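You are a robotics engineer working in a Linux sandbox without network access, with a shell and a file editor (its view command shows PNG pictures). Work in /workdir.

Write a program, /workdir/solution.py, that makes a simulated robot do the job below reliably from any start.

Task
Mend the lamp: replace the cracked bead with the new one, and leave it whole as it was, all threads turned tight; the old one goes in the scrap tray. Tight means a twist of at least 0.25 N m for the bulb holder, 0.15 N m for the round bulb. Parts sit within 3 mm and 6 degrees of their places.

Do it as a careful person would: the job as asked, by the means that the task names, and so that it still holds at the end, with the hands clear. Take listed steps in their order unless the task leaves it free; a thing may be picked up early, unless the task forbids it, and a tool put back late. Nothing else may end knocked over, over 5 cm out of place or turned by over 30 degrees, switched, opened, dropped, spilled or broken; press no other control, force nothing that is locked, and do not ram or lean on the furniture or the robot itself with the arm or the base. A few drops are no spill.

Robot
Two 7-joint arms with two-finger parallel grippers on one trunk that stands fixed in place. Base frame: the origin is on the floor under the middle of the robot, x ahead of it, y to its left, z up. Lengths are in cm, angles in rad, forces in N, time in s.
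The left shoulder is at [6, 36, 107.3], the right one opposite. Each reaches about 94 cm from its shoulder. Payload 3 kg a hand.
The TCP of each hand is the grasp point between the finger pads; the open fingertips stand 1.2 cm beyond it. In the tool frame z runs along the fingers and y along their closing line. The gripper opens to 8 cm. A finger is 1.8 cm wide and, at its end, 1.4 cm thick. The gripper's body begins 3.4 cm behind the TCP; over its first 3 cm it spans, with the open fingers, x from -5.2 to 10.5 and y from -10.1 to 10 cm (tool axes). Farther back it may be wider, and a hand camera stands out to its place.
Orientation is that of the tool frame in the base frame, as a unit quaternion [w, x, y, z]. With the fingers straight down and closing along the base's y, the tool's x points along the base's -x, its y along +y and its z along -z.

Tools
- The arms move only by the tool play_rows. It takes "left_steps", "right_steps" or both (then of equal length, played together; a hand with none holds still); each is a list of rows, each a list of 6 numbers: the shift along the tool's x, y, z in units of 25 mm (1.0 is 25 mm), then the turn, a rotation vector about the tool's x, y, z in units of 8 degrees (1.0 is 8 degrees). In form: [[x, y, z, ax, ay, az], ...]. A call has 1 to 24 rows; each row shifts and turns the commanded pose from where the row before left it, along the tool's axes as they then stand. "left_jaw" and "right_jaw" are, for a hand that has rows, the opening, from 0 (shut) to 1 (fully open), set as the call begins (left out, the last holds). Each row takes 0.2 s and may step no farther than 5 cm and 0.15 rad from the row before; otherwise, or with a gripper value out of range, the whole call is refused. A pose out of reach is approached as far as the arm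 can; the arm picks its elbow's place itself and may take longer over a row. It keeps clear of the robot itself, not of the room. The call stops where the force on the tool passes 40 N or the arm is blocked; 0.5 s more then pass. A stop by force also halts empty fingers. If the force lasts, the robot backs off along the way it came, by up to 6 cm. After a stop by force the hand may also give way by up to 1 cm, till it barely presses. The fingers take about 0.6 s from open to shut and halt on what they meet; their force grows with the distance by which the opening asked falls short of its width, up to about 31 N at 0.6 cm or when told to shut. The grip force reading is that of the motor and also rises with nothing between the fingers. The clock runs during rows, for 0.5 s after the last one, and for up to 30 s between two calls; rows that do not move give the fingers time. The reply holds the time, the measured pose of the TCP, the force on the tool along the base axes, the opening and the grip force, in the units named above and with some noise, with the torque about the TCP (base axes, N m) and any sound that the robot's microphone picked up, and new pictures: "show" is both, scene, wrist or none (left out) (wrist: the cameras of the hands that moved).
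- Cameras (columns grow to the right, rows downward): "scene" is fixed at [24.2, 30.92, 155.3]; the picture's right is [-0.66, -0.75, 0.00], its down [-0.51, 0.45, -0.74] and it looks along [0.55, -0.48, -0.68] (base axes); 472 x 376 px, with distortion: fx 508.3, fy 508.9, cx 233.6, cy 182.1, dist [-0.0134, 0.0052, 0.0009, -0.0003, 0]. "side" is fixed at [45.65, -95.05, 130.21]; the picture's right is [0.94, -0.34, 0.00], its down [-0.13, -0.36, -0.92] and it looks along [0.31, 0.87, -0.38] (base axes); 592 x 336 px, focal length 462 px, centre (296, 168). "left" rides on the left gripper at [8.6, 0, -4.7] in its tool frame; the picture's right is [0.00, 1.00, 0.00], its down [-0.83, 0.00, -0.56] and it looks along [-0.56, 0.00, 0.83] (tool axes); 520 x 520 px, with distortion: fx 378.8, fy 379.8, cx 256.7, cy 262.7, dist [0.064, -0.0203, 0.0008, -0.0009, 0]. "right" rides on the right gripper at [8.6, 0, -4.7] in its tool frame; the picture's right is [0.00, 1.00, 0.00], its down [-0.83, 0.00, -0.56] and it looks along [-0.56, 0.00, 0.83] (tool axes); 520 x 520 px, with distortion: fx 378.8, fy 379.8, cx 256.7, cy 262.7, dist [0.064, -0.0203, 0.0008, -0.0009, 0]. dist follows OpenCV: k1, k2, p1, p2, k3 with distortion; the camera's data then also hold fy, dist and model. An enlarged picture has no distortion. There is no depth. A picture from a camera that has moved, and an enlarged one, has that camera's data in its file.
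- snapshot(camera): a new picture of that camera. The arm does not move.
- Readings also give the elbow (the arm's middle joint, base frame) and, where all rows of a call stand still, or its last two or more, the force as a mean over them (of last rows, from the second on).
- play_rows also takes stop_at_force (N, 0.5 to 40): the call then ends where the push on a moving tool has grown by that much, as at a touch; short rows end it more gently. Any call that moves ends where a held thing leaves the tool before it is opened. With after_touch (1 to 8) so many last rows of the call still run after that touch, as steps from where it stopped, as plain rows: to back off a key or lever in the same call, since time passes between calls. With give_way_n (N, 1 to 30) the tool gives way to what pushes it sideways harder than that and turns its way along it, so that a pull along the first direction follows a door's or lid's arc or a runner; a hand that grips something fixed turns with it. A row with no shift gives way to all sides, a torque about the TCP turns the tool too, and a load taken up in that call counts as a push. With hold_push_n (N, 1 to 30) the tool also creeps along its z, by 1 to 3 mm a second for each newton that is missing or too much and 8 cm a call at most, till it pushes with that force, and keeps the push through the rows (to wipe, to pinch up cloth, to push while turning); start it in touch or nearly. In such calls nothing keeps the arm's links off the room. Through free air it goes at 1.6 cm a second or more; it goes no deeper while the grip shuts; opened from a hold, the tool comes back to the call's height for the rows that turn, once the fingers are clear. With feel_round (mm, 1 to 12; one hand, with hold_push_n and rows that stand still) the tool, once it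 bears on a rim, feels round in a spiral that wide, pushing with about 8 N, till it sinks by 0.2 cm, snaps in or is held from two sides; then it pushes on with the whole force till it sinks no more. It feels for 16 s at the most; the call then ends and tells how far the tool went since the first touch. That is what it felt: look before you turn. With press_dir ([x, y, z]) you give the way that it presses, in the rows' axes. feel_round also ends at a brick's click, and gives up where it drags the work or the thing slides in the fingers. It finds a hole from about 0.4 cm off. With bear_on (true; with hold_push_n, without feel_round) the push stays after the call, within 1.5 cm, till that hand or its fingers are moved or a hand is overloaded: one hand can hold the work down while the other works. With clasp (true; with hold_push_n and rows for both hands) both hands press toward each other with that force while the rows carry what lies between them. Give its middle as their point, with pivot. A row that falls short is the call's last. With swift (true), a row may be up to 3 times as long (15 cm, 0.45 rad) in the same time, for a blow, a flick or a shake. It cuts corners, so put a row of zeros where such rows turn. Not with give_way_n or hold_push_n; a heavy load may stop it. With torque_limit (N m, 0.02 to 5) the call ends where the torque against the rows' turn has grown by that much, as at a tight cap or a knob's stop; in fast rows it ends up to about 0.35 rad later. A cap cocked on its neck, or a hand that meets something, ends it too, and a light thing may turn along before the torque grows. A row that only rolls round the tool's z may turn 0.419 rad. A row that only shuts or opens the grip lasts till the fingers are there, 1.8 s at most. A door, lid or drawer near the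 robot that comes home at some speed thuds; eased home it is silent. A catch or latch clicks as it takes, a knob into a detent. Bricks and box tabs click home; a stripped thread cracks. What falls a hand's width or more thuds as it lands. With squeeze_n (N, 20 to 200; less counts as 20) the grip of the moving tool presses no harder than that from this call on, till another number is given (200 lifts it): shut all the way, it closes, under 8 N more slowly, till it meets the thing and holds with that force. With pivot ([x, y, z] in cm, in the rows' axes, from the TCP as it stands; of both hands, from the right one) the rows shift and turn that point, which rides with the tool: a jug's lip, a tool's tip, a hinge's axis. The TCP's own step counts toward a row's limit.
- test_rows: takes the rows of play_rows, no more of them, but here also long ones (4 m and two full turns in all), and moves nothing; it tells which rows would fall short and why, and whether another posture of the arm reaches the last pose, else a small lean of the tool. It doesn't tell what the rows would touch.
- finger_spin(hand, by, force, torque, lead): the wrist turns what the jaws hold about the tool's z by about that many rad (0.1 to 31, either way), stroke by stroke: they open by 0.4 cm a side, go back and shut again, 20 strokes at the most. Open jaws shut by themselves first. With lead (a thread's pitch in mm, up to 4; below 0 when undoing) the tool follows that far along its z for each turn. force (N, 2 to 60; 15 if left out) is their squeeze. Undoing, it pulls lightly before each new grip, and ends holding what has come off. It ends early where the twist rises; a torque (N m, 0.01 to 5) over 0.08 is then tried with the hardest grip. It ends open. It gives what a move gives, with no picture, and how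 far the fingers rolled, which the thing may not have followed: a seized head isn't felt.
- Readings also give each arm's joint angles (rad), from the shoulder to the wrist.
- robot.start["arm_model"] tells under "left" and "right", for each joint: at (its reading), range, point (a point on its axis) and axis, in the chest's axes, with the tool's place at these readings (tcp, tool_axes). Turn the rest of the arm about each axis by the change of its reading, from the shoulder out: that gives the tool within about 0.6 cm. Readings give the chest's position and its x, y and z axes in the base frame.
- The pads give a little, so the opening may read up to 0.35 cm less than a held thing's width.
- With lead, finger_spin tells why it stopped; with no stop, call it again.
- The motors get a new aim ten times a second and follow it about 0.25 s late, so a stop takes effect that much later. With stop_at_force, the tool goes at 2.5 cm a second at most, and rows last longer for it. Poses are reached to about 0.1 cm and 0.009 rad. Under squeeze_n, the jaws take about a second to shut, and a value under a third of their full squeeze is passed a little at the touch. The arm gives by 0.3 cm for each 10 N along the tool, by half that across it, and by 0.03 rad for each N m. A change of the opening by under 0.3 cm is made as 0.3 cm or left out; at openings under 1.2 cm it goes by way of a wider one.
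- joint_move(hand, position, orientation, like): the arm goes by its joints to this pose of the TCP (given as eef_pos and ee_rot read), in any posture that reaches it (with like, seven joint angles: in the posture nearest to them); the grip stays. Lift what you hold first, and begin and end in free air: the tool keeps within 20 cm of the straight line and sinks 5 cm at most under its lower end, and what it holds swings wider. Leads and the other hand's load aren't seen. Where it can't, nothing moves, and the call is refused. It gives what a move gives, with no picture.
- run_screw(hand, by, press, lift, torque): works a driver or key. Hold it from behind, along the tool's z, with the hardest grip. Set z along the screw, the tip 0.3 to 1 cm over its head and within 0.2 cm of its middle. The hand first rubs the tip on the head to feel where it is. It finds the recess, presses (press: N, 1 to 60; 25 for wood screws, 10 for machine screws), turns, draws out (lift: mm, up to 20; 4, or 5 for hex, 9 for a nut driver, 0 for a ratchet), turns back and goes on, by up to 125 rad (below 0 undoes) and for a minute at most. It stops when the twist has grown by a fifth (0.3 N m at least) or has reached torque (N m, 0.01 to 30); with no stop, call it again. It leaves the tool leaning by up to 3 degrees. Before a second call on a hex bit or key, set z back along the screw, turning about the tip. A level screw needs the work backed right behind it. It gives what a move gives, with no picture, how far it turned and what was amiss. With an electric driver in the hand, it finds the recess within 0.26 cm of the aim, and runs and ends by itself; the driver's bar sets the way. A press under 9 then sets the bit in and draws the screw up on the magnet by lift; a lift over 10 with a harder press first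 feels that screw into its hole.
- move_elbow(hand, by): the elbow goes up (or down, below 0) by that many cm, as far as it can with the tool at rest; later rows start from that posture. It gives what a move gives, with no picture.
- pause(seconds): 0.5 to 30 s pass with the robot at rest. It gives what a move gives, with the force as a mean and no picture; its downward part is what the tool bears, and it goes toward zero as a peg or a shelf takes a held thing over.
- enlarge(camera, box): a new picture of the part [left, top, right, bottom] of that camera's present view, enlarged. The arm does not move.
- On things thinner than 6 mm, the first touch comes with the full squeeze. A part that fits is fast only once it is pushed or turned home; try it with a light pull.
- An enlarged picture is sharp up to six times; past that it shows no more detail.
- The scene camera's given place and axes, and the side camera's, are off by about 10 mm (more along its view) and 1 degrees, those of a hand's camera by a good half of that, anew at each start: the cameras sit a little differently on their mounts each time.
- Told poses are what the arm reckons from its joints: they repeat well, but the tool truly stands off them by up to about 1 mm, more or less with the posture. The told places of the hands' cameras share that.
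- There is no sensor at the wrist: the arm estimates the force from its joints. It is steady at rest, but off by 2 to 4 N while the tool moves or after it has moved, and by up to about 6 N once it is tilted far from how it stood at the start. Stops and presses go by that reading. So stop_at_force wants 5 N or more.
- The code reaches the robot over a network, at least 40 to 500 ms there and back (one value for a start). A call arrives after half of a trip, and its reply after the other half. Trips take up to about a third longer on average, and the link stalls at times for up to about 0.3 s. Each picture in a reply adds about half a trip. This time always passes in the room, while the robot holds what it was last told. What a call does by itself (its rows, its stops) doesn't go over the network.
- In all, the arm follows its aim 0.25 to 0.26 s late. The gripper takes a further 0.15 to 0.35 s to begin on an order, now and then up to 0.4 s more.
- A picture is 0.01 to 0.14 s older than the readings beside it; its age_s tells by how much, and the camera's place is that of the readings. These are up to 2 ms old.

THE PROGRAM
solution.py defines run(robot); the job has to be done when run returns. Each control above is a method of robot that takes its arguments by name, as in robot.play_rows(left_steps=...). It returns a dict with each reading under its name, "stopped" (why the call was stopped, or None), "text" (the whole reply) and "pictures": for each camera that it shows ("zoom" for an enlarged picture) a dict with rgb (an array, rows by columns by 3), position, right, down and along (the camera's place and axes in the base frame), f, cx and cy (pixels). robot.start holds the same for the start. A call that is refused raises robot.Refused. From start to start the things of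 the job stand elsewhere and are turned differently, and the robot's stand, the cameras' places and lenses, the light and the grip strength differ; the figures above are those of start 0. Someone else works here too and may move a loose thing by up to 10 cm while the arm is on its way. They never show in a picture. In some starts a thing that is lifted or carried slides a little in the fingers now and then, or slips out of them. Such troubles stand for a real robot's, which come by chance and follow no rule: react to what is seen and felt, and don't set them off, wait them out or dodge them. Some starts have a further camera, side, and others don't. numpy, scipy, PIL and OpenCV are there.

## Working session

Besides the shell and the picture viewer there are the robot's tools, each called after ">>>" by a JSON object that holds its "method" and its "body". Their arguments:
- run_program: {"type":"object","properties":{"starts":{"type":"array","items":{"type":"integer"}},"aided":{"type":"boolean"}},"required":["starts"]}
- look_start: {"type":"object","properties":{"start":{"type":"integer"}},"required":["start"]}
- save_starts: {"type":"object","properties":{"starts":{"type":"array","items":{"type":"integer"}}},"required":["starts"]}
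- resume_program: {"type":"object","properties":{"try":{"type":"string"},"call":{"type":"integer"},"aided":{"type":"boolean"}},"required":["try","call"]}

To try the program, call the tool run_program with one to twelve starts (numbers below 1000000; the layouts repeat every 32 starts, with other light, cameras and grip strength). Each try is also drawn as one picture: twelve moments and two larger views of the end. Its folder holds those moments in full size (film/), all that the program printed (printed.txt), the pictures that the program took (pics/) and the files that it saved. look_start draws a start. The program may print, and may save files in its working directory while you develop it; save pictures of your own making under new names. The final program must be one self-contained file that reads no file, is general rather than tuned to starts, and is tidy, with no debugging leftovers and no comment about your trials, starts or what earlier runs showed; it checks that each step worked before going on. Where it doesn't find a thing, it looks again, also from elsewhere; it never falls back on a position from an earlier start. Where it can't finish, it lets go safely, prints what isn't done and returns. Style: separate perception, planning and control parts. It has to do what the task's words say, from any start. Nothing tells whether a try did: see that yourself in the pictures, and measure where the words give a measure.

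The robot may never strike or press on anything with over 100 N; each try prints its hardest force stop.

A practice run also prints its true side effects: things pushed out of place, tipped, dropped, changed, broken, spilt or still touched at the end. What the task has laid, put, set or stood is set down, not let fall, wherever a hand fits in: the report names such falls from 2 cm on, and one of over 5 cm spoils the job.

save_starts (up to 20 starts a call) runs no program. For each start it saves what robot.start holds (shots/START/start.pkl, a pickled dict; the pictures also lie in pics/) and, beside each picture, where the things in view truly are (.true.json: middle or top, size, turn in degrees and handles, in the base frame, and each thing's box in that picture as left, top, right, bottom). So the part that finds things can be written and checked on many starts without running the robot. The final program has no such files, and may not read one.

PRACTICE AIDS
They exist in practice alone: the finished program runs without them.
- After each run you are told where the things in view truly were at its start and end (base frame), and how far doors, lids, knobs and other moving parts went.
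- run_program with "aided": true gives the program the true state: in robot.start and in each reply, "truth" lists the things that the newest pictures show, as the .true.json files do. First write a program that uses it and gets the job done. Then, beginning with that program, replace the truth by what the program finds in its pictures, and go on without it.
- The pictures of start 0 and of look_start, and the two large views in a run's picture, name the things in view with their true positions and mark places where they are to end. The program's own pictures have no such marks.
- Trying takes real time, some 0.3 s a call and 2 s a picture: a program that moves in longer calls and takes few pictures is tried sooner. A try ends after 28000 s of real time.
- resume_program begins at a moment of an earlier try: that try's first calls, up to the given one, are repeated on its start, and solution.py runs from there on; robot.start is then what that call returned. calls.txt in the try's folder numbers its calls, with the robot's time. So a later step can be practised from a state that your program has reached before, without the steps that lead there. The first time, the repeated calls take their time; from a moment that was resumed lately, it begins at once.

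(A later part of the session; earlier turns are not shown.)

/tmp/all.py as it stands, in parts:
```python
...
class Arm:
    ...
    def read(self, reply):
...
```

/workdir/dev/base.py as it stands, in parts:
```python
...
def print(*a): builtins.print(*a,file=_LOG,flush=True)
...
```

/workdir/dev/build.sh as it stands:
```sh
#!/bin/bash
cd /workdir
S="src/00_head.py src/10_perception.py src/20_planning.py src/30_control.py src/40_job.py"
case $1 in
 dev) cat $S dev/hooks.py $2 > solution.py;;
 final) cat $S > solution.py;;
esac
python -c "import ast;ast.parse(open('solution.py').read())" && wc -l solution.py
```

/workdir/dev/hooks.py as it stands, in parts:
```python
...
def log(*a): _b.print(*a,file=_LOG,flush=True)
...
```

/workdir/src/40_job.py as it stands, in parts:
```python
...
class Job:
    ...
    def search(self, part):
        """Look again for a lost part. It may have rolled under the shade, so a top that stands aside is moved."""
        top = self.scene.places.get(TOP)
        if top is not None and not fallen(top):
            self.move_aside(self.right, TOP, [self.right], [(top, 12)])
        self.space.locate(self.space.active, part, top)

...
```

>>> {"method": "run_program", "body": {"starts": [2016,2017,2018,2019,2020,2021,2022,2023,2024,2025,2026]}}

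```text
start 2016: the program ran to its end; ended at 825 s after 452 calls; force stops 0; side effects: none; picture: runs/031_start2016/film.png
truly, at the start (base frame, cm): marble lamp foot middle [70.8, -19.7, 80.5], turned -109.0 degrees; orange bead middle [70.6, -19.6, 77.9], turned -109.0 degrees; brass ring middle [70.6, -19.6, 80.1], turned -109.0 degrees; new bead middle [71.9, 0.8, 75.7], turned 101.0 degrees; brass ring middle [70.6, -19.6, 84.5], turned -109.0 degrees; black collar middle [70.6, -19.6, 85.6], turned -109.0 degrees; green enamel shade middle [70.6, -19.6, 89.1], turned -109.0 degrees; bulb holder middle [70.6, -19.6, 87.9], turned -109.0 degrees; round bulb middle [70.6, -19.6, 91.5], turned -109.0 degrees; cracked bead middle [70.6, -19.6, 82.3], turned -109.0 degrees; scrap top [86.3, -7.6, 74.4], turned -60.0 degrees; drying tea towel middle [68.9, 39.8, 118.6], its own corners [[69.4, 28.9, 106.8], [69.6, 50.9, 108.5], [68.3, 49.8, 107.4], [68.7, 27.9, 109.3]], 6% lying open
truly, at the end (base frame, cm): marble lamp foot middle [72.2, -19.2, 80.5], turned -122.0 degrees; orange bead middle [72.0, -19.1, 77.9], turned -122.0 degrees; brass ring middle [72.0, -19.0, 80.1], turned -122.0 degrees; new bead middle [72.0, -19.0, 82.3], turned 131.0 degrees; brass ring middle [72.0, -19.0, 84.5], turned -113.0 degrees; black collar middle [72.0, -19.0, 85.6], turned -158.0 degrees; green enamel shade middle [72.0, -19.1, 89.1], turned 118.0 degrees; bulb holder middle [72.0, -19.0, 87.9], turned 126.0 degrees; round bulb middle [72.0, -19.0, 91.5], turned 126.0 degrees; cracked bead middle [86.3, -7.6, 76.1], turned -20.0 degrees; scrap top [86.3, -7.6, 74.4], turned -60.0 degrees; drying tea towel middle [68.9, 39.8, 118.6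], its own corners [[69.4, 28.9, 106.8], [69.6, 50.9, 108.5], [68.3, 49.8, 107.4], [68.7, 27.9, 109.3]], 6% lying open
The lamp is mended, tight to 0.43 N m, and the cracked bead is in the scrap tray.

start 2017: the program ran to its end; ended at 771 s after 468 calls; force stops 0; side effects: none; picture: runs/031_start2017/film.png
truly, at the start (base frame, cm): marble lamp foot middle [68.6, 3.4, 80.5], turned -100.0 degrees; orange bead middle [68.4, 3.5, 77.9], turned -100.0 degrees; brass ring middle [68.4, 3.5, 80.1], turned -100.0 degrees; new bead middle [60.5, 16.6, 75.7], turned 178.0 degrees; brass ring middle [68.4, 3.5, 84.5], turned -100.0 degrees; black collar middle [68.4, 3.5, 85.6], turned -100.0 degrees; green enamel shade middle [68.4, 3.5, 89.1], turned -100.0 degrees; bulb holder middle [68.4, 3.5, 87.9], turned -100.0 degrees; round bulb middle [68.4, 3.5, 91.5], turned -100.0 degrees; cracked bead middle [68.4, 3.5, 82.3], turned -100.0 degrees; scrap top [82.4, 12.7, 74.4], turned -86.0 degrees; drying tea towel middle [63.9, 54.8, 118.6], its own corners [[64.4, 43.9, 106.8], [64.6, 65.9, 108.5], [63.3, 64.8, 107.4], [63.7, 42.9, 109.3]], 6% lying open; drying tea towel middle [72.0, 54.1, 95.2], its own corners [[73.3, 41.8, 85.4], [73.2, 64.2, 85.2], [71.4, 65.7, 84.1], [71.3, 43.3, 83.9]], 5% lying open; silver valve middle [80.2, -34.7, 79.1], turned -90.0 degrees; bulb stand middle [80.0, -13.0, 75.0], turned -90.0 degrees
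truly, at the end (base frame, cm): marble lamp foot middle [68.8, 3.0, 80.5], turned -99.0 degrees; orange bead middle [68.6, 3.0, 77.9], turned -99.0 degrees; brass ring middle [68.6, 3.0, 80.1], turned -99.0 degrees; new bead middle [68.6, 3.1, 82.3], turned 164.0 degrees; brass ring middle [68.7, 3.0, 84.5], turned -112.0 degrees; black collar middle [68.6, 3.1, 85.6], turned -101.0 degrees; green enamel shade middle [68.6, 3.0, 89.1], turned 151.0 degrees; bulb holder middle [68.6, 3.0, 87.9], turned 157.0 degrees; round bulb middle [68.6, 3.0, 91.5], turned 157.0 degrees; cracked bead middle [82.8, 12.9, 76.1], turned 22.0 degrees; scrap top [82.4, 12.7, 74.4], turned -86.0 degrees; drying tea towel middle [63.9, 54.8, 118.6], its own corners [[64.4, 43.9, 106.8], [64.6, 65.9, 108.5], [63.3, 64.8, 107.4], [63.7, 42.9, 109.3]], 6% lying open; drying tea towel middle [72.0, 54.1, 95.2], its own corners [[73.3, 41.8, 85.4], [73.2, 64.2, 85.2], [71.4, 65.7, 84.1], [71.3, 43.3, 83.9]], 5% lying open
Trouble with putting the lamp top on: the lamp top slipped out of the fingers.
The lamp is mended, tight to 0.50 N m, and the cracked bead is in the scrap tray.

start 2018: the program ran to its end; ended at 710 s after 444 calls; force stops 0; side effects: none; picture: runs/031_start2018/film.png
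truly, at the start (base frame, cm): marble lamp foot middle [78.6, -6.7, 80.5], turned -77.0 degrees; orange bead middle [78.4, -6.8, 77.9], turned -77.0 degrees; brass ring middle [78.4, -6.8, 80.1], turned -77.0 degrees; new bead middle [58.1, 6.2, 75.7], turned -109.0 degrees; brass ring middle [78.4, -6.8, 84.5], turned -77.0 degrees; black collar middle [78.4, -6.8, 85.6], turned -77.0 degrees; green enamel shade middle [78.4, -6.8, 89.1], turned -77.0 degrees; bulb holder middle [78.4, -6.8, 87.9], turned -77.0 degrees; round bulb middle [78.4, -6.8, 91.5], turned -77.0 degrees; cracked bead middle [78.4, -6.8, 82.3], turned -77.0 degrees; scrap top [74.3, 8.0, 74.4], turned 114.0 degrees; drying tea towel middle [63.9, 49.8, 118.6], its own corners [[64.4, 38.9, 106.8], [64.6, 60.9, 108.5], [63.3, 59.8, 107.4], [63.7, 37.9, 109.3]], 6% lying open; silver valve middle [80.2, -39.7, 79.1], turned -90.0 degrees
truly, at the end (base frame, cm): marble lamp foot middle [78.1, -6.5, 80.5], turned -77.0 degrees; orange bead middle [77.9, -6.5, 77.9], turned -77.0 degrees; brass ring middle [77.9, -6.5, 80.1], turned -78.0 degrees; new bead middle [77.9, -6.5, 82.3], turned -96.0 degrees; brass ring middle [78.0, -6.5, 84.5], turned -79.0 degrees; black collar middle [78.0, -6.5, 85.6], turned -92.0 degrees; green enamel shade middle [78.0, -6.5, 89.1], turned 170.0 degrees; bulb holder middle [77.9, -6.6, 87.9], turned 176.0 degrees; round bulb middle [77.9, -6.6, 91.5], turned 176.0 degrees; cracked bead middle [74.1, 7.8, 76.1], turned -169.0 degrees; scrap top [74.3, 8.0, 74.4], turned 114.0 degrees; drying tea towel middle [63.9, 49.8, 118.6], its own corners [[64.4, 38.9, 106.8], [64.6, 60.9, 108.5], [63.3, 59.8, 107.4], [63.7, 37.9, 109.3]], 6% lying open; drying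 tea towel middle [72.0, 49.1, 95.2], its own corners [[73.3, 36.8, 85.4], [73.2, 59.2, 85.2], [71.4, 60.7, 84.1], [71.3, 38.3, 83.9]], 5% lying open
The lamp is mended, tight to 0.41 N m, and the cracked bead is in the scrap tray.

start 2019: the program ran to its end; ended at 791 s after 407 calls; force stops 0; side effects: none; picture: runs/031_start2019/film.png
truly, at the start (base frame, cm): marble lamp foot middle [76.7, -24.4, 80.5], turned -94.0 degrees; orange bead middle [76.5, -24.4, 77.9], turned -94.0 degrees; brass ring middle [76.5, -24.4, 80.1], turned -94.0 degrees; new bead middle [68.8, -11.5, 75.7], turned 173.0 degrees; brass ring middle [76.5, -24.4, 84.5], turned -94.0 degrees; black collar middle [76.5, -24.4, 85.6], turned -94.0 degrees; green enamel shade middle [76.5, -24.4, 89.1], turned -94.0 degrees; bulb holder middle [76.5, -24.4, 87.9], turned -94.0 degrees; round bulb middle [76.5, -24.4, 91.5], turned -94.0 degrees; cracked bead middle [76.5, -24.4, 82.3], turned -94.0 degrees; scrap top [86.2, -6.7, 74.4], turned -73.0 degrees; drying tea towel middle [73.9, 34.8, 118.6], its own corners [[74.4, 23.9, 106.8], [74.6, 45.9, 108.5], [73.3, 44.8, 107.4], [73.7, 22.9, 109.3]], 6% lying open
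truly, at the end (base frame, cm): marble lamp foot middle [76.4, -24.6, 80.5], turned -95.0 degrees; orange bead middle [76.2, -24.6, 77.9], turned -95.0 degrees; brass ring middle [76.2, -24.6, 80.1], turned -95.0 degrees; new bead middle [76.2, -24.7, 82.3], turned 171.0 degrees; brass ring middle [76.2, -24.6, 84.5], turned -101.0 degrees; black collar middle [76.2, -24.7, 85.6], turned -98.0 degrees; green enamel shade middle [76.3, -24.6, 89.1], turned 166.0 degrees; bulb holder middle [76.2, -24.6, 87.9], turned 173.0 degrees; round bulb middle [76.2, -24.6, 91.5], turned 173.0 degrees; cracked bead middle [85.7, -7.0, 76.1], turned -160.0 degrees; scrap top [86.2, -6.7, 74.4], turned -73.0 degrees; drying tea towel middle [73.9, 34.8, 118.6], its own corners [[74.4, 23.9, 106.8], [74.6, 45.9, 108.5], [73.3, 44.8, 107.4], [73.7, 22.9, 109.3]], 6% lying open
Trouble with putting the cracked bead in the scrap tray: the cracked bead slipped out of the fingers.
The lamp is mended, tight to 0.53 N m, and the cracked bead is in the scrap tray.

start 2020: the program ran to its end; ended at 706 s after 447 calls; force stops 0; side effects: none; picture: runs/031_start2020/film.png
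truly, at the start (base frame, cm): marble lamp foot middle [64.1, -18.6, 80.5], turned -104.0 degrees; orange bead middle [63.9, -18.5, 77.9], turned -104.0 degrees; brass ring middle [63.9, -18.5, 80.1], turned -104.0 degrees; new bead middle [83.8, -25.6, 75.7], turned 141.0 degrees; brass ring middle [63.9, -18.5, 84.5], turned -104.0 degrees; black collar middle [63.9, -18.5, 85.6], turned -104.0 degrees; green enamel shade middle [63.9, -18.5, 89.1], turned -104.0 degrees; bulb holder middle [63.9, -18.5, 87.9], turned -104.0 degrees; round bulb middle [63.9, -18.5, 91.5], turned -104.0 degrees; cracked bead middle [63.9, -18.5, 82.3], turned -104.0 degrees; scrap top [81.5, -14.3, 74.4], turned 76.0 degrees; drying tea towel middle [63.9, 34.8, 118.6], its own corners [[64.4, 23.9, 106.8], [64.6, 45.9, 108.5], [63.3, 44.8, 107.4], [63.7, 22.9, 109.3]], 6% lying open; drying tea towel middle [72.0, 34.1, 95.2], its own corners [[73.3, 21.8, 85.4], [73.2, 44.2, 85.2], [71.4, 45.7, 84.1], [71.3, 23.3, 83.9]], 5% lying open
truly, at the end (base frame, cm): marble lamp foot middle [65.0, -19.2, 80.5], turned -106.0 degrees; orange bead middle [64.8, -19.2, 77.9], turned -106.0 degrees; brass ring middle [64.8, -19.2, 80.1], turned -106.0 degrees; new bead middle [64.9, -19.2, 82.3], turned 126.0 degrees; brass ring middle [64.8, -19.2, 84.5], turned -106.0 degrees; black collar middle [64.8, -19.2, 85.6], turned -108.0 degrees; green enamel shade middle [64.8, -19.3, 89.1], turned 134.0 degrees; bulb holder middle [64.8, -19.2, 87.9], turned 141.0 degrees; round bulb middle [64.8, -19.2, 91.5], turned 141.0 degrees; cracked bead middle [82.8, -13.9, 76.1], turned -52.0 degrees; scrap top [81.5, -14.3, 74.4], turned 76.0 degrees; drying tea towel middle [63.9, 34.8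, 118.6], its own corners [[64.4, 23.9, 106.8], [64.6, 45.9, 108.5], [63.3, 44.8, 107.4], [63.7, 22.9, 109.3]], 6% lying open; drying tea towel middle [72.0, 34.1, 95.2], its own corners [[73.3, 21.8, 85.4], [73.2, 44.2, 85.2], [71.4, 45.7, 84.1], [71.3, 23.3, 83.9]], 5% lying open
The lamp is mended, tight to 0.41 N m, and the cracked bead is in the scrap tray.

start 2021: the program ran to its end; ended at 761 s after 443 calls; force stops 0; side effects: none; picture: runs/031_start2021/film.png
truly, at the start (base frame, cm): marble lamp foot middle [80.1, -11.3, 80.5], turned -107.0 degrees; orange bead middle [79.9, -11.2, 77.9], turned -107.0 degrees; brass ring middle [79.9, -11.2, 80.1], turned -107.0 degrees; new bead middle [65.2, -7.8, 75.7], turned -94.0 degrees; brass ring middle [79.9, -11.2, 84.5], turned -107.0 degrees; black collar middle [79.9, -11.2, 85.6], turned -107.0 degrees; green enamel shade middle [79.9, -11.2, 89.1], turned -107.0 degrees; bulb holder middle [79.9, -11.2, 87.9], turned -107.0 degrees; round bulb middle [79.9, -11.2, 91.5], turned -107.0 degrees; cracked bead middle [79.9, -11.2, 82.3], turned -107.0 degrees; scrap top [79.7, 3.1, 74.4], turned -94.0 degrees; drying tea towel middle [63.9, 44.8, 118.6], its own corners [[64.4, 33.9, 106.8], [64.6, 55.9, 108.5], [63.3, 54.8, 107.4], [63.7, 32.9, 109.3]], 6% lying open; drying tea towel middle [72.0, 44.1, 95.2], its own corners [[73.3, 31.8, 85.4], [73.2, 54.2, 85.2], [71.4, 55.7, 84.1], [71.3, 33.3, 83.9]], 5% lying open; scrap tray middle [79.7, 3.1, 75.1], turned -94.0 degrees
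truly, at the end (base frame, cm): marble lamp foot middle [81.2, -9.7, 80.5], turned -125.0 degrees; orange bead middle [81.0, -9.6, 77.9], turned -125.0 degrees; brass ring middle [81.1, -9.5, 80.1], turned -125.0 degrees; new bead middle [81.0, -9.5, 82.3], turned -95.0 degrees; brass ring middle [81.1, -9.5, 84.5], turned -124.0 degrees; black collar middle [81.0, -9.6, 85.6], turned -125.0 degrees; green enamel shade middle [81.0, -9.5, 89.1], turned 122.0 degrees; bulb holder middle [81.0, -9.6, 87.9], turned 126.0 degrees; round bulb middle [81.0, -9.6, 91.5], turned 126.0 degrees; cracked bead middle [79.6, 2.7, 76.1], turned -36.0 degrees; scrap top [79.7, 3.1, 74.4], turned -94.0 degrees; drying tea towel middle [63.9, 44.8, 118.6], its own corners [[64.4, 33.9, 106.8], [64.6, 55.9, 108.5], [63.3, 54.8, 107.4], [63.7, 32.9, 109.3]], 6% lying open; drying tea towel middle [72.0, 44.1, 95.2], its own corners [[73.3, 31.8, 85.4], [73.2, 54.2, 85.2], [71.4, 55.7, 84.1], [71.3, 33.3, 83.9]], 5% lying open
The lamp is mended, tight to 0.65 N m, and the cracked bead is in the scrap tray.

start 2022: the program ran to its end; ended at 811 s after 434 calls; force stops 0; side effects: none; picture: runs/031_start2022/film.png
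truly, at the start (base frame, cm): marble lamp foot middle [74.0, -18.9, 80.5], turned -87.0 degrees; orange bead middle [73.8, -18.9, 77.9], turned -87.0 degrees; brass ring middle [73.8, -18.9, 80.1], turned -87.0 degrees; new bead middle [70.9, -6.6, 75.7], turned 109.0 degrees; brass ring middle [73.8, -18.9, 84.5], turned -87.0 degrees; black collar middle [73.8, -18.9, 85.6], turned -87.0 degrees; green enamel shade middle [73.8, -18.9, 89.1], turned -87.0 degrees; bulb holder middle [73.8, -18.9, 87.9], turned -87.0 degrees; round bulb middle [73.8, -18.9, 91.5], turned -87.0 degrees; cracked bead middle [73.8, -18.9, 82.3], turned -87.0 degrees; scrap top [86.9, -6.2, 74.4], turned -90.0 degrees; drying tea towel middle [68.9, 39.8, 118.6], its own corners [[69.4, 28.9, 106.8], [69.6, 50.9, 108.5], [68.3, 49.8, 107.4], [68.7, 27.9, 109.3]], 6% lying open; drying tea towel middle [77.0, 39.1, 95.2], its own corners [[78.3, 26.8, 85.4], [78.2, 49.2, 85.2], [76.4, 50.7, 84.1], [76.3, 28.3, 83.9]], 5% lying open
truly, at the end (base frame, cm): marble lamp foot middle [74.0, -18.5, 80.5], turned -86.0 degrees; orange bead middle [73.8, -18.5, 77.9], turned -86.0 degrees; brass ring middle [73.7, -18.5, 80.1], turned -87.0 degrees; new bead middle [73.7, -18.5, 82.3], turned 75.0 degrees; brass ring middle [73.8, -18.5, 84.5], turned -135.0 degrees; black collar middle [73.8, -18.5, 85.6], turned -88.0 degrees; green enamel shade middle [73.8, -18.4, 89.1], turned 164.0 degrees; bulb holder middle [73.8, -18.5, 87.9], turned 174.0 degrees; round bulb middle [73.8, -18.5, 91.5], turned 174.0 degrees; cracked bead middle [87.1, -6.0, 76.1], turned -37.0 degrees; scrap top [86.9, -6.2, 74.4], turned -90.0 degrees; drying tea towel middle [68.9, 39.8, 118.6], its own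 corners [[69.4, 28.9, 106.8], [69.6, 50.9, 108.5], [68.3, 49.8, 107.4], [68.7, 27.9, 109.3]], 6% lying open
The lamp is mended, tight to 0.54 N m, and the cracked bead is in the scrap tray.

start 2023: the program ran to its end; ended at 806 s after 567 calls; force stops 0; side effects: none; picture: runs/031_start2023/film.png
truly, at the start (base frame, cm): marble lamp foot middle [69.4, -11.3, 80.5], turned -57.0 degrees; orange bead middle [69.3, -11.4, 77.9], turned -57.0 degrees; brass ring middle [69.3, -11.4, 80.1], turned -57.0 degrees; new bead middle [82.5, -11.7, 75.7], turned -119.0 degrees; brass ring middle [69.3, -11.4, 84.5], turned -57.0 degrees; black collar middle [69.3, -11.4, 85.6], turned -57.0 degrees; green enamel shade middle [69.3, -11.4, 89.1], turned -57.0 degrees; bulb holder middle [69.3, -11.4, 87.9], turned -57.0 degrees; round bulb middle [69.3, -11.4, 91.5], turned -57.0 degrees; cracked bead middle [69.3, -11.4, 82.3], turned -57.0 degrees; scrap top [87.2, -0.6, 74.4], turned 44.0 degrees; drying tea towel middle [68.9, 44.8, 118.6], its own corners [[69.4, 33.9, 106.8], [69.6, 55.9, 108.5], [68.3, 54.8, 107.4], [68.7, 32.9, 109.3]], 6% lying open; drying tea towel middle [77.0, 44.1, 95.2], its own corners [[78.3, 31.8, 85.4], [78.2, 54.2, 85.2], [76.4, 55.7, 84.1], [76.3, 33.3, 83.9]], 5% lying open
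truly, at the end (base frame, cm): marble lamp foot middle [70.7, -12.4, 80.5], turned -52.0 degrees; orange bead middle [70.5, -12.5, 77.9], turned -52.0 degrees; brass ring middle [70.6, -12.5, 80.1], turned -53.0 degrees; new bead middle [70.5, -12.5, 82.3], turned -151.0 degrees; brass ring middle [70.6, -12.5, 84.5], turned -56.0 degrees; black collar middle [70.5, -12.5, 85.6], turned -11.0 degrees; green enamel shade middle [70.5, -12.5, 89.1], turned 171.0 degrees; bulb holder middle [70.5, -12.5, 87.9], turned -169.0 degrees; round bulb middle [70.5, -12.5, 91.5], turned -169.0 degrees; cracked bead middle [85.8, -1.2, 76.1], turned -171.0 degrees; scrap top [87.1, -0.6, 74.4], turned 44.0 degrees; drying tea towel middle [68.9, 44.8, 118.6], its own corners [[69.4, 33.9, 106.8], [69.6, 55.9, 108.5], [68.3, 54.8, 107.4], [68.7, 32.9, 109.3]], 6% lying open
Trouble with putting the collar on: the collar slipped out of the fingers.
The lamp is mended, tight to 0.50 N m, and the cracked bead is in the scrap tray.

start 2024: the program ran to its end; ended at 856 s after 480 calls; force stops 0; side effects: none; picture: runs/031_start2024/film.png
truly, at the start (base frame, cm): marble lamp foot middle [72.1, -12.8, 80.5], turned -98.0 degrees; orange bead middle [71.9, -12.8, 77.9], turned -98.0 degrees; brass ring middle [71.9, -12.8, 80.1], turned -98.0 degrees; new bead middle [76.2, 13.7, 75.7], turned -172.0 degrees; brass ring middle [71.9, -12.8, 84.5], turned -98.0 degrees; black collar middle [71.9, -12.8, 85.6], turned -98.0 degrees; green enamel shade middle [71.9, -12.8, 89.1], turned -98.0 degrees; bulb holder middle [71.9, -12.8, 87.9], turned -98.0 degrees; round bulb middle [71.9, -12.8, 91.5], turned -98.0 degrees; cracked bead middle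 [71.9, -12.8, 82.3], turned -98.0 degrees; scrap top [87.0, -3.3, 74.4], turned -116.0 degrees; drying tea towel middle [68.9, 49.8, 118.6], its own corners [[69.4, 38.9, 106.8], [69.6, 60.9, 108.5], [68.3, 59.8, 107.4], [68.7, 37.9, 109.3]], 6% lying open; silver valve middle [85.2, -39.7, 79.1], turned -90.0 degrees; silver valve middle [85.2, -46.3, 79.1], turned -90.0 degrees
truly, at the end (base frame, cm): marble lamp foot middle [73.2, -11.4, 80.5], turned -114.0 degrees; orange bead middle [73.0, -11.3, 77.9], turned -114.0 degrees; brass ring middle [73.0, -11.3, 80.1], turned -112.0 degrees; new bead middle [73.0, -11.2, 82.3], turned 82.0 degrees; brass ring middle [73.0, -11.2, 84.5], turned -114.0 degrees; black collar middle [73.1, -11.2, 85.6], turned -105.0 degrees; green enamel shade middle [73.0, -11.3, 89.1], turned 141.0 degrees; bulb holder middle [73.1, -11.3, 87.9], turned 149.0 degrees; round bulb middle [73.1, -11.3, 91.5], turned 149.0 degrees; cracked bead middle [87.8, -3.4, 76.1], turned 132.0 degrees; scrap top [87.0, -3.4, 74.4], turned -116.0 degrees; drying tea towel middle [68.9, 49.8, 118.6], its own corners [[69.4, 38.9, 106.8], [69.6, 60.9, 108.5], [68.3, 59.8, 107.4], [68.7, 37.9, 109.3]], 6% lying open
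The lamp is mended, tight to 0.51 N m, and the cracked bead is in the scrap tray.

start 2025: the program ran to its end; ended at 768 s after 433 calls; force stops 0; side effects: none; picture: runs/031_start2025/film.png
truly, at the start (base frame, cm): marble lamp foot middle [68.0, -30.3, 80.5], turned -75.0 degrees; orange bead middle [67.8, -30.3, 77.9], turned -75.0 degrees; brass ring middle [67.8, -30.3, 80.1], turned -75.0 degrees; new bead middle [72.5, -18.3, 75.7], turned -115.0 degrees; brass ring middle [67.8, -30.3, 84.5], turned -75.0 degrees; black collar middle [67.8, -30.3, 85.6], turned -75.0 degrees; green enamel shade middle [67.8, -30.3, 89.1], turned -75.0 degrees; bulb holder middle [67.8, -30.3, 87.9], turned -75.0 degrees; round bulb middle [67.8, -30.3, 91.5], turned -75.0 degrees; cracked bead middle [67.8, -30.3, 82.3], turned -75.0 degrees; scrap top [83.1, -14.7, 74.4], turned -99.0 degrees; drying tea towel middle [63.9, 34.8, 118.6], its own corners [[64.4, 23.9, 106.8], [64.6, 45.9, 108.5], [63.3, 44.8, 107.4], [63.7, 22.9, 109.3]], 6% lying open; drying tea towel middle [72.0, 34.1, 95.2], its own corners [[73.3, 21.8, 85.4], [73.2, 44.2, 85.2], [71.4, 45.7, 84.1], [71.3, 23.3, 83.9]], 5% lying open; scrap tray middle [83.1, -14.7, 75.1], turned -99.0 degrees
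truly, at the end (base frame, cm): marble lamp foot middle [67.6, -30.7, 80.5], turned -80.0 degrees; orange bead middle [67.4, -30.7, 77.9], turned -80.0 degrees; brass ring middle [67.3, -30.7, 80.1], turned -80.0 degrees; new bead middle [67.5, -30.8, 82.3], turned 162.0 degrees; brass ring middle [67.4, -30.8, 84.5], turned -79.0 degrees; black collar middle [67.4, -30.7, 85.6], turned -77.0 degrees; green enamel shade middle [67.4, -30.8, 89.1], turned 168.0 degrees; bulb holder middle [67.4, -30.7, 87.9], turned 175.0 degrees; round bulb middle [67.4, -30.7, 91.5], turned 175.0 degrees; cracked bead middle [84.5, -16.5, 76.1], turned -16.0 degrees; scrap top [83.2, -14.7, 74.4], turned -98.0 degrees; drying tea towel middle [63.9, 34.8, 118.6], its own corners [[64.4, 23.9, 106.8], [64.6, 45.9, 108.5], [63.3, 44.8, 107.4], [63.7, 22.9, 109.3]], 6% lying open; drying tea towel middle [72.0, 34.1, 95.2], its own corners [[73.3, 21.8, 85.4], [73.2, 44.2, 85.2], [71.4, 45.7, 84.1], [71.3, 23.3, 83.9]], 5% lying open
Trouble with taking the collar off: the collar slipped out of the fingers.
The lamp is mended, tight to 0.60 N m, and the cracked bead is in the scrap tray.

start 2026: the program ran to its end; ended at 797 s after 443 calls; force stops 0; side effects: none; picture: runs/031_start2026/film.png
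truly, at the start (base frame, cm): marble lamp foot middle [72.4, -13.3, 80.5], turned -60.0 degrees; orange bead middle [72.2, -13.4, 77.9], turned -60.0 degrees; brass ring middle [72.2, -13.4, 80.1], turned -60.0 degrees; new bead middle [68.9, 4.3, 75.7], turned 5.0 degrees; brass ring middle [72.2, -13.4, 84.5], turned -60.0 degrees; black collar middle [72.2, -13.4, 85.6], turned -60.0 degrees; green enamel shade middle [72.2, -13.4, 89.1], turned -60.0 degrees; bulb holder middle [72.2, -13.4, 87.9], turned -60.0 degrees; round bulb middle [72.2, -13.4, 91.5], turned -60.0 degrees; cracked bead middle [72.2, -13.4, 82.3], turned -60.0 degrees; scrap top [86.7, 2.9, 74.4], turned -85.0 degrees; drying tea towel middle [68.9, 44.8, 118.6], its own corners [[69.4, 33.9, 106.8], [69.6, 55.9, 108.5], [68.3, 54.8, 107.4], [68.7, 32.9, 109.3]], 6% lying open; silver valve middle [85.2, -44.7, 79.1], turned -90.0 degrees
truly, at the end (base frame, cm): marble lamp foot middle [72.9, -13.0, 80.5], turned -63.0 degrees; orange bead middle [72.7, -13.1, 77.9], turned -63.0 degrees; brass ring middle [72.8, -13.1, 80.1], turned -63.0 degrees; new bead middle [72.7, -13.0, 82.3], turned -37.0 degrees; brass ring middle [72.7, -13.1, 84.5], turned -59.0 degrees; black collar middle [72.7, -13.0, 85.6], turned -56.0 degrees; green enamel shade middle [72.7, -13.1, 89.1], turned -170.0 degrees; bulb holder middle [72.7, -13.1, 87.9], turned -165.0 degrees; round bulb middle [72.7, -13.1, 91.5], turned -165.0 degrees; cracked bead middle [85.8, 2.0, 76.1], turned 23.0 degrees; scrap top [86.6, 2.3, 74.4], turned -85.0 degrees; drying tea towel middle [68.9, 44.8, 118.6], its own corners [[69.4, 33.9, 106.8], [69.6, 55.9, 108.5], [68.3, 54.8, 107.4], [68.7, 32.9, 109.3]], 6%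 lying open; drying tea towel middle [77.0, 44.1, 95.2], its own corners [[78.3, 31.8, 85.4], [78.2, 54.2, 85.2], [76.4, 55.7, 84.1], [76.3, 33.3, 83.9]], 5% lying open
The lamp is mended, tight to 0.49 N m, and the cracked bead is in the scrap tray.
```

View /workdir/runs/031_start2021/film.png

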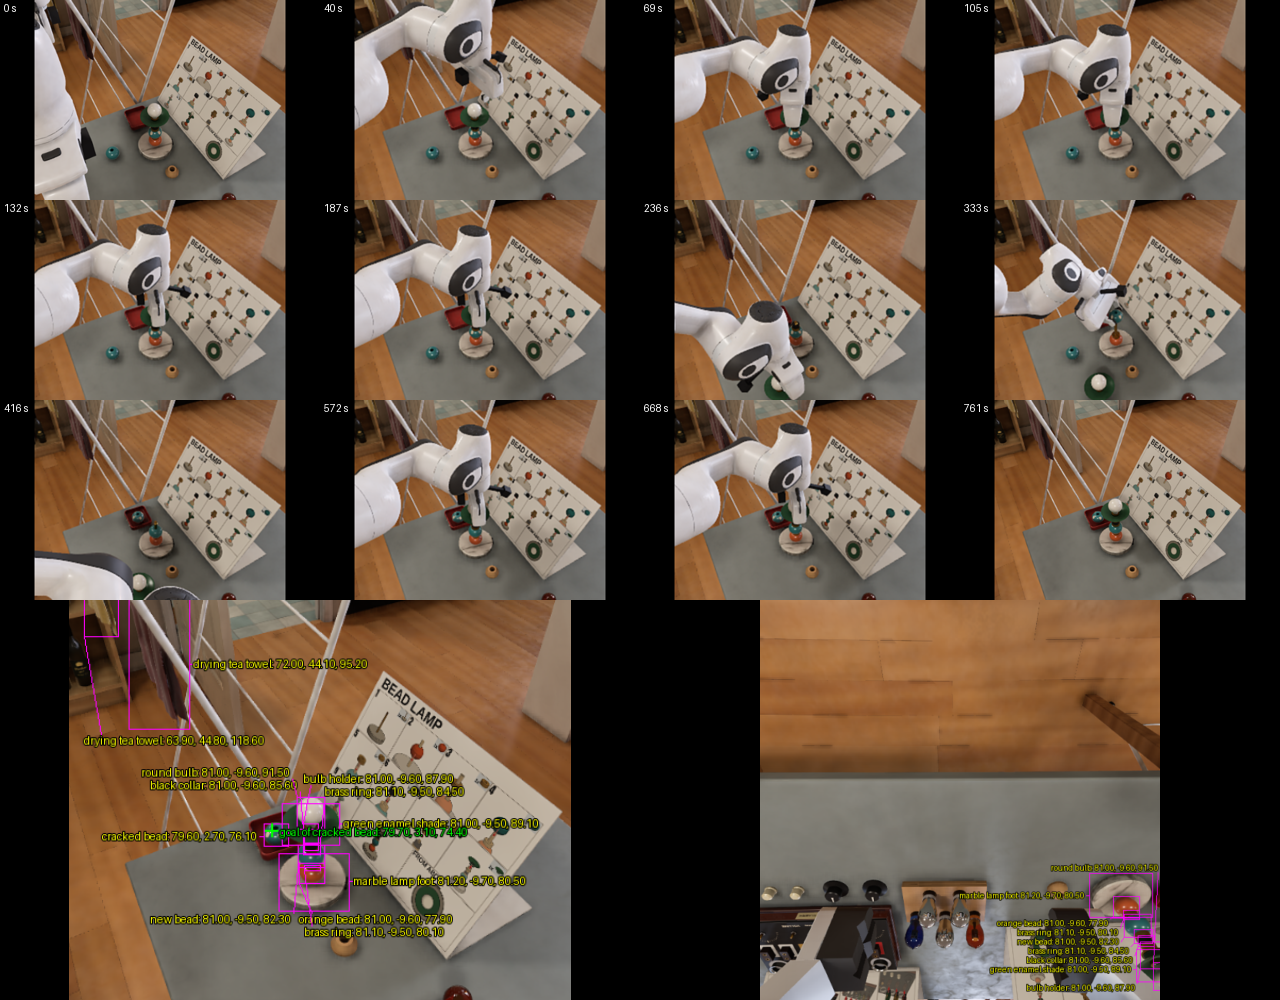

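```bash
cd /workdir && dev/build.sh dev && cat > dev/footturn.py <<'E'
import sys,re,glob
# where the foot turns, by step
for R in sys.argv[1:]:
  for d in sorted(glob.glob(f'/workdir/runs/{R}_start*'),key=lambda d:int(d.split('start')[1])):
    try: L=open(d+'/log.txt').read().split('\n')
    except OSError: continue
    last=None; step=''; acc={}
    for l in L:
        if l.startswith(('> undo','> do_up','> turn_by_feel','> thread_on')): step=l[2:].strip().replace('turn_by_feel ','feel').replace(' right','')
        m=re.search(r' foot (-?\d+) hold',l)
        if m:
            f=int(m.group(1))
            if last is not None: acc[step]=acc.get(step,0)+f-last
            last=f
    print(d.split('/')[-1].ljust(14),'%4d'%sum(acc.values()),acc)
E
python dev/footturn.py 024 025 027 030 | sort -k2,2n | (head -12; echo ...; tail -3)
```

```text
1837 solution.py
024_start18     -17 {'': 0, 'undo': 6, 'thread_on': -2, 'do_up': -21}
024_start21     -13 {'': 0, 'undo': 1, 'thread_on': -1, 'do_up': -13}
025_start5      -12 {'': 0, 'undo': 1, 'thread_on': -2, 'do_up': -9, 'feel30': -2}
030_start3      -12 {'': 0, 'undo': 2, 'thread_on': -1, 'do_up': -10, 'feel30': -1, 'feel1': -2}
027_start1006   -11 {'': 0, 'undo': -6, 'thread_on': 0, 'do_up': 1, 'feel30': 0, 'feel1': -6}
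027_start1004    -9 {'': 0, 'undo': 0, 'thread_on': -1, 'do_up': -5, 'feel30': -1, 'feel1': -2}
024_start22      -7 {'': 0, 'undo': 3, 'thread_on': 0, 'do_up': -10}
025_start29      -7 {'': 0, 'undo': -3, 'thread_on': 1, 'do_up': -3, 'feel30': -1, 'feel1': -1}
027_start1001    -6 {'': 0, 'undo': -2, 'thread_on': 1, 'do_up': 0, 'feel30': -1, 'feel1': -4}
025_start10      -5 {'': 0, 'undo': 0, 'thread_on': -1, 'do_up': 1, 'feel30': -1, 'feel1': -4}
027_start1002    -5 {'': 0, 'undo': 0, 'thread_on': 1, 'do_up': 0, 'feel30': -3, 'feel1': -3}
027_start1003    -5 {'': 0, 'undo': -2, 'thread_on': -1, 'do_up': 0, 'feel30': -1, 'feel1': -1}
...
```

```bash
cd /workdir && for r in 030_start3 025_start5; do L=runs/$r/log.txt; n=$(grep -n "^> do_up" $L | cut -d: -f1); m=$(grep -n "^> turn_by_feel" $L | head -1 | cut -d: -f1); sed -n "$n,${m}p" $L | grep -B1 -A1 "torque_limit" | grep -v "^--" | sed 's/ \+/ /g; s/q4 [0-9.]* //' | cut -c1-170; echo; done
```

```text
 [345] 646.9 r n3 [ 76.81 -24.64 92.72] F [ 3. -0.5 10.7] M -0.07 w 4.43 q7 -2.08 foot -93 hold -97 z86.6
 [346] 649.4 r n9 torque_limit=0.25 [ 76.81 -24.46 92.72] F [0.3 2.3 9.5] M -0.16 w 4.42 q7 1.01 foot -95 hold 75 z86.5
 [347] 650.6 r n3 [ 76.77 -24.57 92.75] F [3. 2. 0.7] M -0.21 w 4.42 q7 1.01 foot -95 hold 75 z86.5
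 [354] 660.6 r n3 [ 76.92 -24.54 92.65] F [-1.5 -1.2 11.2] M 0.08 w 4.38 q7 -2.09 foot -95 hold 75 z86.5
 [355] 663.0 r n9 torque_limit=0.25 [ 76.89 -24.42 92.61] F [0.9 3. 8.8] M -0.1 w 4.38 q7 1.02 foot -97 hold -113 z86.5
 [356] 664.3 r n3 [ 76.91 -24.52 92.65] F [2.1 1.2 1.4] M -0.07 w 4.38 q7 1.02 foot -97 hold -113 z86.5
 [363] 674.0 r n3 [ 77.08 -24.44 92.59] F [-2.3 -0.4 10.2] M -0.16 w 4.45 q7 -2.09 foot -97 hold -114 z86.5
 [364] 676.5 r n9 torque_limit=0.25 [ 77.08 -24.32 92.57] F [-0.2 4.2 9.6] M -0.14 w 4.43 q7 1.03 foot -99 hold 59 z86.4
 [365] 677.7 r n3 [ 77.01 -24.5 92.63] F [1.6 2. 0.6] M -0.25 w 4.45 q7 1.02 foot -99 hold 59 z86.5
 [372] 687.7 r n3 [ 77.24 -24.37 92.61] F [ 0.3 -1. 11.6] M -0.21 w 4.37 q7 -2.09 foot -99 hold 58 z86.4
 [373] 691.3 r n9 torque_limit=0.25 [ 77.22 -24.17 92.58] F [-2. 3.8 9.5] M -0.15 w 4.37 q7 1.02 foot -100 hold -130 z86.4
 [374] 692.7 r n3 [ 77.22 -24.26 92.61] F [0.4 2.8 1.2] M -0.21 w 4.37 q7 1.02 foot -100 hold -130 z86.4
 [382] 703.8 r n3 [ 77.28 -24.23 92.59] F [-1. -1.1 10.8] M -0.19 w 4.38 q7 -2.09 foot -100 hold -130 z86.4
 [383] 707.2 r n9 torque_limit=0.25 [ 77.3 -24.18 92.55] F [-0.7 -0.4 0. ] M 0.0 w 4.38 q7 0.46 foot -101 hold 75 z86.3 stopped in row 8 (right hand): the torque grew by 
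 [384] 708.4 r n3 [ 77.3 -24.18 92.55] F [-0.6 -0.2 -0.2] M 0.0 w 4.37 q7 0.47 foot -101 hold 75 z86.3
 [391] 718.2 r n3 [ 77.42 -24.28 92.65] F [-0. -0.3 10.7] M -0.24 w 4.32 q7 -2.10 foot -101 hold 75 z86.3
 [392] 720.5 r n9 torque_limit=0.25 [ 77.24 -24.25 92.63] F [-1.8 -2.3 3. ] M -0.15 w 4.32 q7 -0.39 foot -101 hold -29 z86.3 stopped in row 6 (right hand): the torque gre
 [393] 721.8 r n3 [ 77.24 -24.25 92.63] F [-1.7 -2.3 3. ] M -0.16 w 4.32 q7 -0.39 foot -101 hold -29 z86.3
 [400] 731.0 r n3 [ 77.4 -24.26 92.59] F [ 1.2 -1.1 12.1] M -0.2 w 4.32 q7 -2.11 foot -101 hold -29 z86.3
 [401] 735.0 r n9 torque_limit=0.25 [ 77.32 -23.98 92.55] F [-2.9 -1.3 0.7] M -0.12 w 4.32 q7 0.78 foot -103 hold 157 z86.2 stopped in row 9 (right hand): the torque grew
 [402] 736.3 r n3 [ 77.32 -23.98 92.55] F [-2.8 -0.7 0.6] M -0.13 w 4.32 q7 0.78 foot -103 hold 157 z86.2

 [302] 524.2 r n3 [ 80.23 -11.22 92.43] F [-2.4 -1.7 12.8] M 0.06 w 4.35 q7 -2.33 foot -108 hold -97 z86.6
 [303] 526.5 r n9 torque_limit=0.25 [ 80.22 -11.12 92.36] F [-8.2 -1.4 13.3] M -0.09 w 4.32 q7 0.83 foot -108 hold 73 z86.5
 [304] 527.7 r n3 [ 80.18 -11.13 92.35] F [-4.1 0.7 2.3] M -0.03 w 4.3 q7 0.83 foot -108 hold 73 z86.5
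 [312] 538.5 r n3 [ 80.31 -11.24 92.66] F [-2.4 -1.4 11.2] M -0.06 w 4.39 q7 -2.33 foot -108 hold 73 z86.5
 [313] 542.5 r n9 torque_limit=0.25 [ 80.23 -10.95 92.63] F [-1.1 -0.5 1.7] M 0.13 w 4.39 q7 0.83 foot -111 hold -114 z86.5 stopped in row 9 (right hand): the torque grew
 [314] 543.6 r n3 [ 80.22 -10.94 92.63] F [-1. -0.5 1.8] M 0.13 w 4.39 q7 0.83 foot -111 hold -114 z86.5
 [321] 553.9 r n3 [ 80.55 -11.1 92.32] F [-3. -1.1 11.8] M 0.11 w 4.32 q7 -2.34 foot -111 hold -114 z86.5
 [322] 556.2 r n9 torque_limit=0.25 [ 80.45 -10.9 92.28] F [-7.4 -0.5 13.2] M -0.01 w 4.28 q7 0.82 foot -111 hold 56 z86.5
 [323] 557.4 r n3 [ 80.46 -10.95 92.28] F [-4.2 0.4 3.9] M 0.05 w 4.28 q7 0.81 foot -111 hold 56 z86.5
 [331] 567.4 r n3 [ 80.46 -10.98 92.52] F [-3.4 -0.6 11.8] M -0.05 w 4.44 q7 -2.34 foot -112 hold 56 z86.4
 [332] 571.0 r n9 torque_limit=0.25 [ 80.45 -10.81 92.48] F [-4.8 0.5 12.8] M 0.0 w 4.42 q7 0.82 foot -113 hold -132 z86.4
 [333] 572.2 r n3 [ 80.42 -10.82 92.48] F [-2. 1.2 4.3] M 0.02 w 4.42 q7 0.82 foot -113 hold -132 z86.4
 [342] 584.4 r n3 [ 80.61 -10.88 92.48] F [-1.4 -1. 12.6] M 0.05 w 4.37 q7 -2.35 foot -113 hold -132 z86.4
 [343] 587.2 r n9 torque_limit=0.25 [ 80.55 -10.59 92.46] F [-6. 1.5 12.7] M 0.16 w 4.37 q7 0.82 foot -115 hold 40 z86.3
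 [344] 588.3 r n3 [ 80.58 -10.69 92.49] F [-3.4 2.2 3.2] M 0.06 w 4.37 q7 0.82 foot -115 hold 40 z86.3
 [352] 599.6 r n3 [ 80.71 -10.68 92.46] F [-5.8 -2.6 11.8] M 0.1 w 4.38 q7 -2.35 foot -115 hold 40 z86.3
 [353] 602.4 r n9 torque_limit=0.25 [ 80.69 -10.48 92.43] F [-2.9 -1.3 12. ] M 0.14 w 4.38 q7 0.82 foot -117 hold -148 z86.3
 [354] 603.5 r n3 [ 80.69 -10.49 92.43] F [-0.9 0.4 3.5] M 0.13 w 4.38 q7 0.82 foot -117 hold -148 z86.3
 [364] 616.5 r n3 [ 80.84 -10.53 92.48] F [-3.9 -2.8 13. ] M -0.1 w 4.32 q7 -2.35 foot -117 hold -148 z86.3
 [365] 618.1 r n3 torque_limit=0.25 [ 80.82 -10.56 92.47] F [-6.1 -3.2 13.7] M 0.06 w 4.32 q7 -1.42 foot -117 hold 156 z86.2
 [366] 619.3 r n3 [ 80.82 -10.55 92.47] F [-3.5 -2.2 4.9] M 0.05 w 4.32 q7 -1.42 foot -117 hold 156 z86.2
```

>>> {"method": "run_program", "body": {"starts": [2021,2024], "aided": true}}

```text
start 2021: the program ran to its end; ended at 730 s after 441 calls; force stops 0; side effects: none; picture: runs/032_start2021/film.png
truly, at the start (base frame, cm): marble lamp foot middle [80.1, -11.3, 80.5], turned -107.0 degrees; orange bead middle [79.9, -11.2, 77.9], turned -107.0 degrees; brass ring middle [79.9, -11.2, 80.1], turned -107.0 degrees; new bead middle [65.2, -7.8, 75.7], turned -94.0 degrees; brass ring middle [79.9, -11.2, 84.5], turned -107.0 degrees; black collar middle [79.9, -11.2, 85.6], turned -107.0 degrees; green enamel shade middle [79.9, -11.2, 89.1], turned -107.0 degrees; bulb holder middle [79.9, -11.2, 87.9], turned -107.0 degrees; round bulb middle [79.9, -11.2, 91.5], turned -107.0 degrees; cracked bead middle [79.9, -11.2, 82.3], turned -107.0 degrees; scrap top [79.7, 3.1, 74.4], turned -94.0 degrees; drying tea towel middle [63.9, 44.8, 118.6], its own corners [[64.4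, 33.9, 106.8], [64.6, 55.9, 108.5], [63.3, 54.8, 107.4], [63.7, 32.9, 109.3]], 6% lying open; drying tea towel middle [72.0, 44.1, 95.2], its own corners [[73.3, 31.8, 85.4], [73.2, 54.2, 85.2], [71.4, 55.7, 84.1], [71.3, 33.3, 83.9]], 5% lying open; scrap tray middle [79.7, 3.1, 75.1], turned -94.0 degrees
truly, at the end (base frame, cm): marble lamp foot middle [81.0, -10.2, 80.5], turned -122.0 degrees; orange bead middle [80.8, -10.1, 77.9], turned -122.0 degrees; brass ring middle [80.8, -10.1, 80.1], turned -122.0 degrees; new bead middle [80.8, -10.2, 82.3], turned -94.0 degrees; brass ring middle [80.8, -10.2, 84.5], turned -122.0 degrees; black collar middle [80.8, -10.2, 85.6], turned -122.0 degrees; green enamel shade middle [80.8, -10.1, 89.1], turned 122.0 degrees; bulb holder middle [80.8, -10.1, 87.9], turned 127.0 degrees; round bulb middle [80.8, -10.1, 91.5], turned 127.0 degrees; cracked bead middle [79.3, 2.7, 76.1], turned -35.0 degrees; scrap top [79.7, 3.1, 74.4], turned -94.0 degrees; drying tea towel middle [63.9, 44.8, 118.6], its own corners [[64.4, 33.9, 106.8], [64.6, 55.9, 108.5], [63.3, 54.8, 107.4], [63.7, 32.9, 109.3]], 6% lying open; drying tea towel middle [72.0, 44.1, 95.2], its own corners [[73.3, 31.8, 85.4], [73.2, 54.2, 85.2], [71.4, 55.7, 84.1], [71.3, 33.3, 83.9]], 5% lying open
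The lamp is mended, tight to 0.63 N m, and the cracked bead is in the scrap tray.

start 2024: the program ran to its end; ended at 923 s after 520 calls; force stops 0; side effects: none; picture: runs/032_start2024/film.png
truly, at the start (base frame, cm): marble lamp foot middle [72.1, -12.8, 80.5], turned -98.0 degrees; orange bead middle [71.9, -12.8, 77.9], turned -98.0 degrees; brass ring middle [71.9, -12.8, 80.1], turned -98.0 degrees; new bead middle [76.2, 13.7, 75.7], turned -172.0 degrees; brass ring middle [71.9, -12.8, 84.5], turned -98.0 degrees; black collar middle [71.9, -12.8, 85.6], turned -98.0 degrees; green enamel shade middle [71.9, -12.8, 89.1], turned -98.0 degrees; bulb holder middle [71.9, -12.8, 87.9], turned -98.0 degrees; round bulb middle [71.9, -12.8, 91.5], turned -98.0 degrees; cracked bead middle [71.9, -12.8, 82.3], turned -98.0 degrees; scrap top [87.0, -3.3, 74.4], turned -116.0 degrees; drying tea towel middle [68.9, 49.8, 118.6], its own corners [[69.4, 38.9, 106.8], [69.6, 60.9, 108.5], [68.3, 59.8, 107.4], [68.7, 37.9, 109.3]], 6% lying open; silver valve middle [85.2, -39.7, 79.1], turned -90.0 degrees; silver valve middle [85.2, -46.3, 79.1], turned -90.0 degrees
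truly, at the end (base frame, cm): marble lamp foot middle [74.2, -10.6, 80.5], turned -121.0 degrees; orange bead middle [74.0, -10.5, 77.9], turned -121.0 degrees; brass ring middle [74.1, -10.5, 80.1], turned -122.0 degrees; new bead middle [74.1, -10.4, 82.3], turned 70.0 degrees; brass ring middle [74.1, -10.5, 84.5], turned -124.0 degrees; black collar middle [74.0, -10.4, 85.6], turned -94.0 degrees; green enamel shade middle [74.0, -10.4, 89.1], turned 133.0 degrees; bulb holder middle [74.0, -10.5, 87.9], turned 136.0 degrees; round bulb middle [74.0, -10.5, 91.5], turned 136.0 degrees; cracked bead middle [87.3, -3.5, 76.1], turned -99.0 degrees; scrap top [87.0, -3.3, 74.4], turned -116.0 degrees; drying tea towel middle [68.9, 49.8, 118.6], its own corners [[69.4, 38.9, 106.8], [69.6, 60.9, 108.5], [68.3, 59.8, 107.4], [68.7, 37.9, 109.3]], 6% lying open
The lamp is mended, tight to 0.56 N m, and the cracked bead is in the scrap tray.
```

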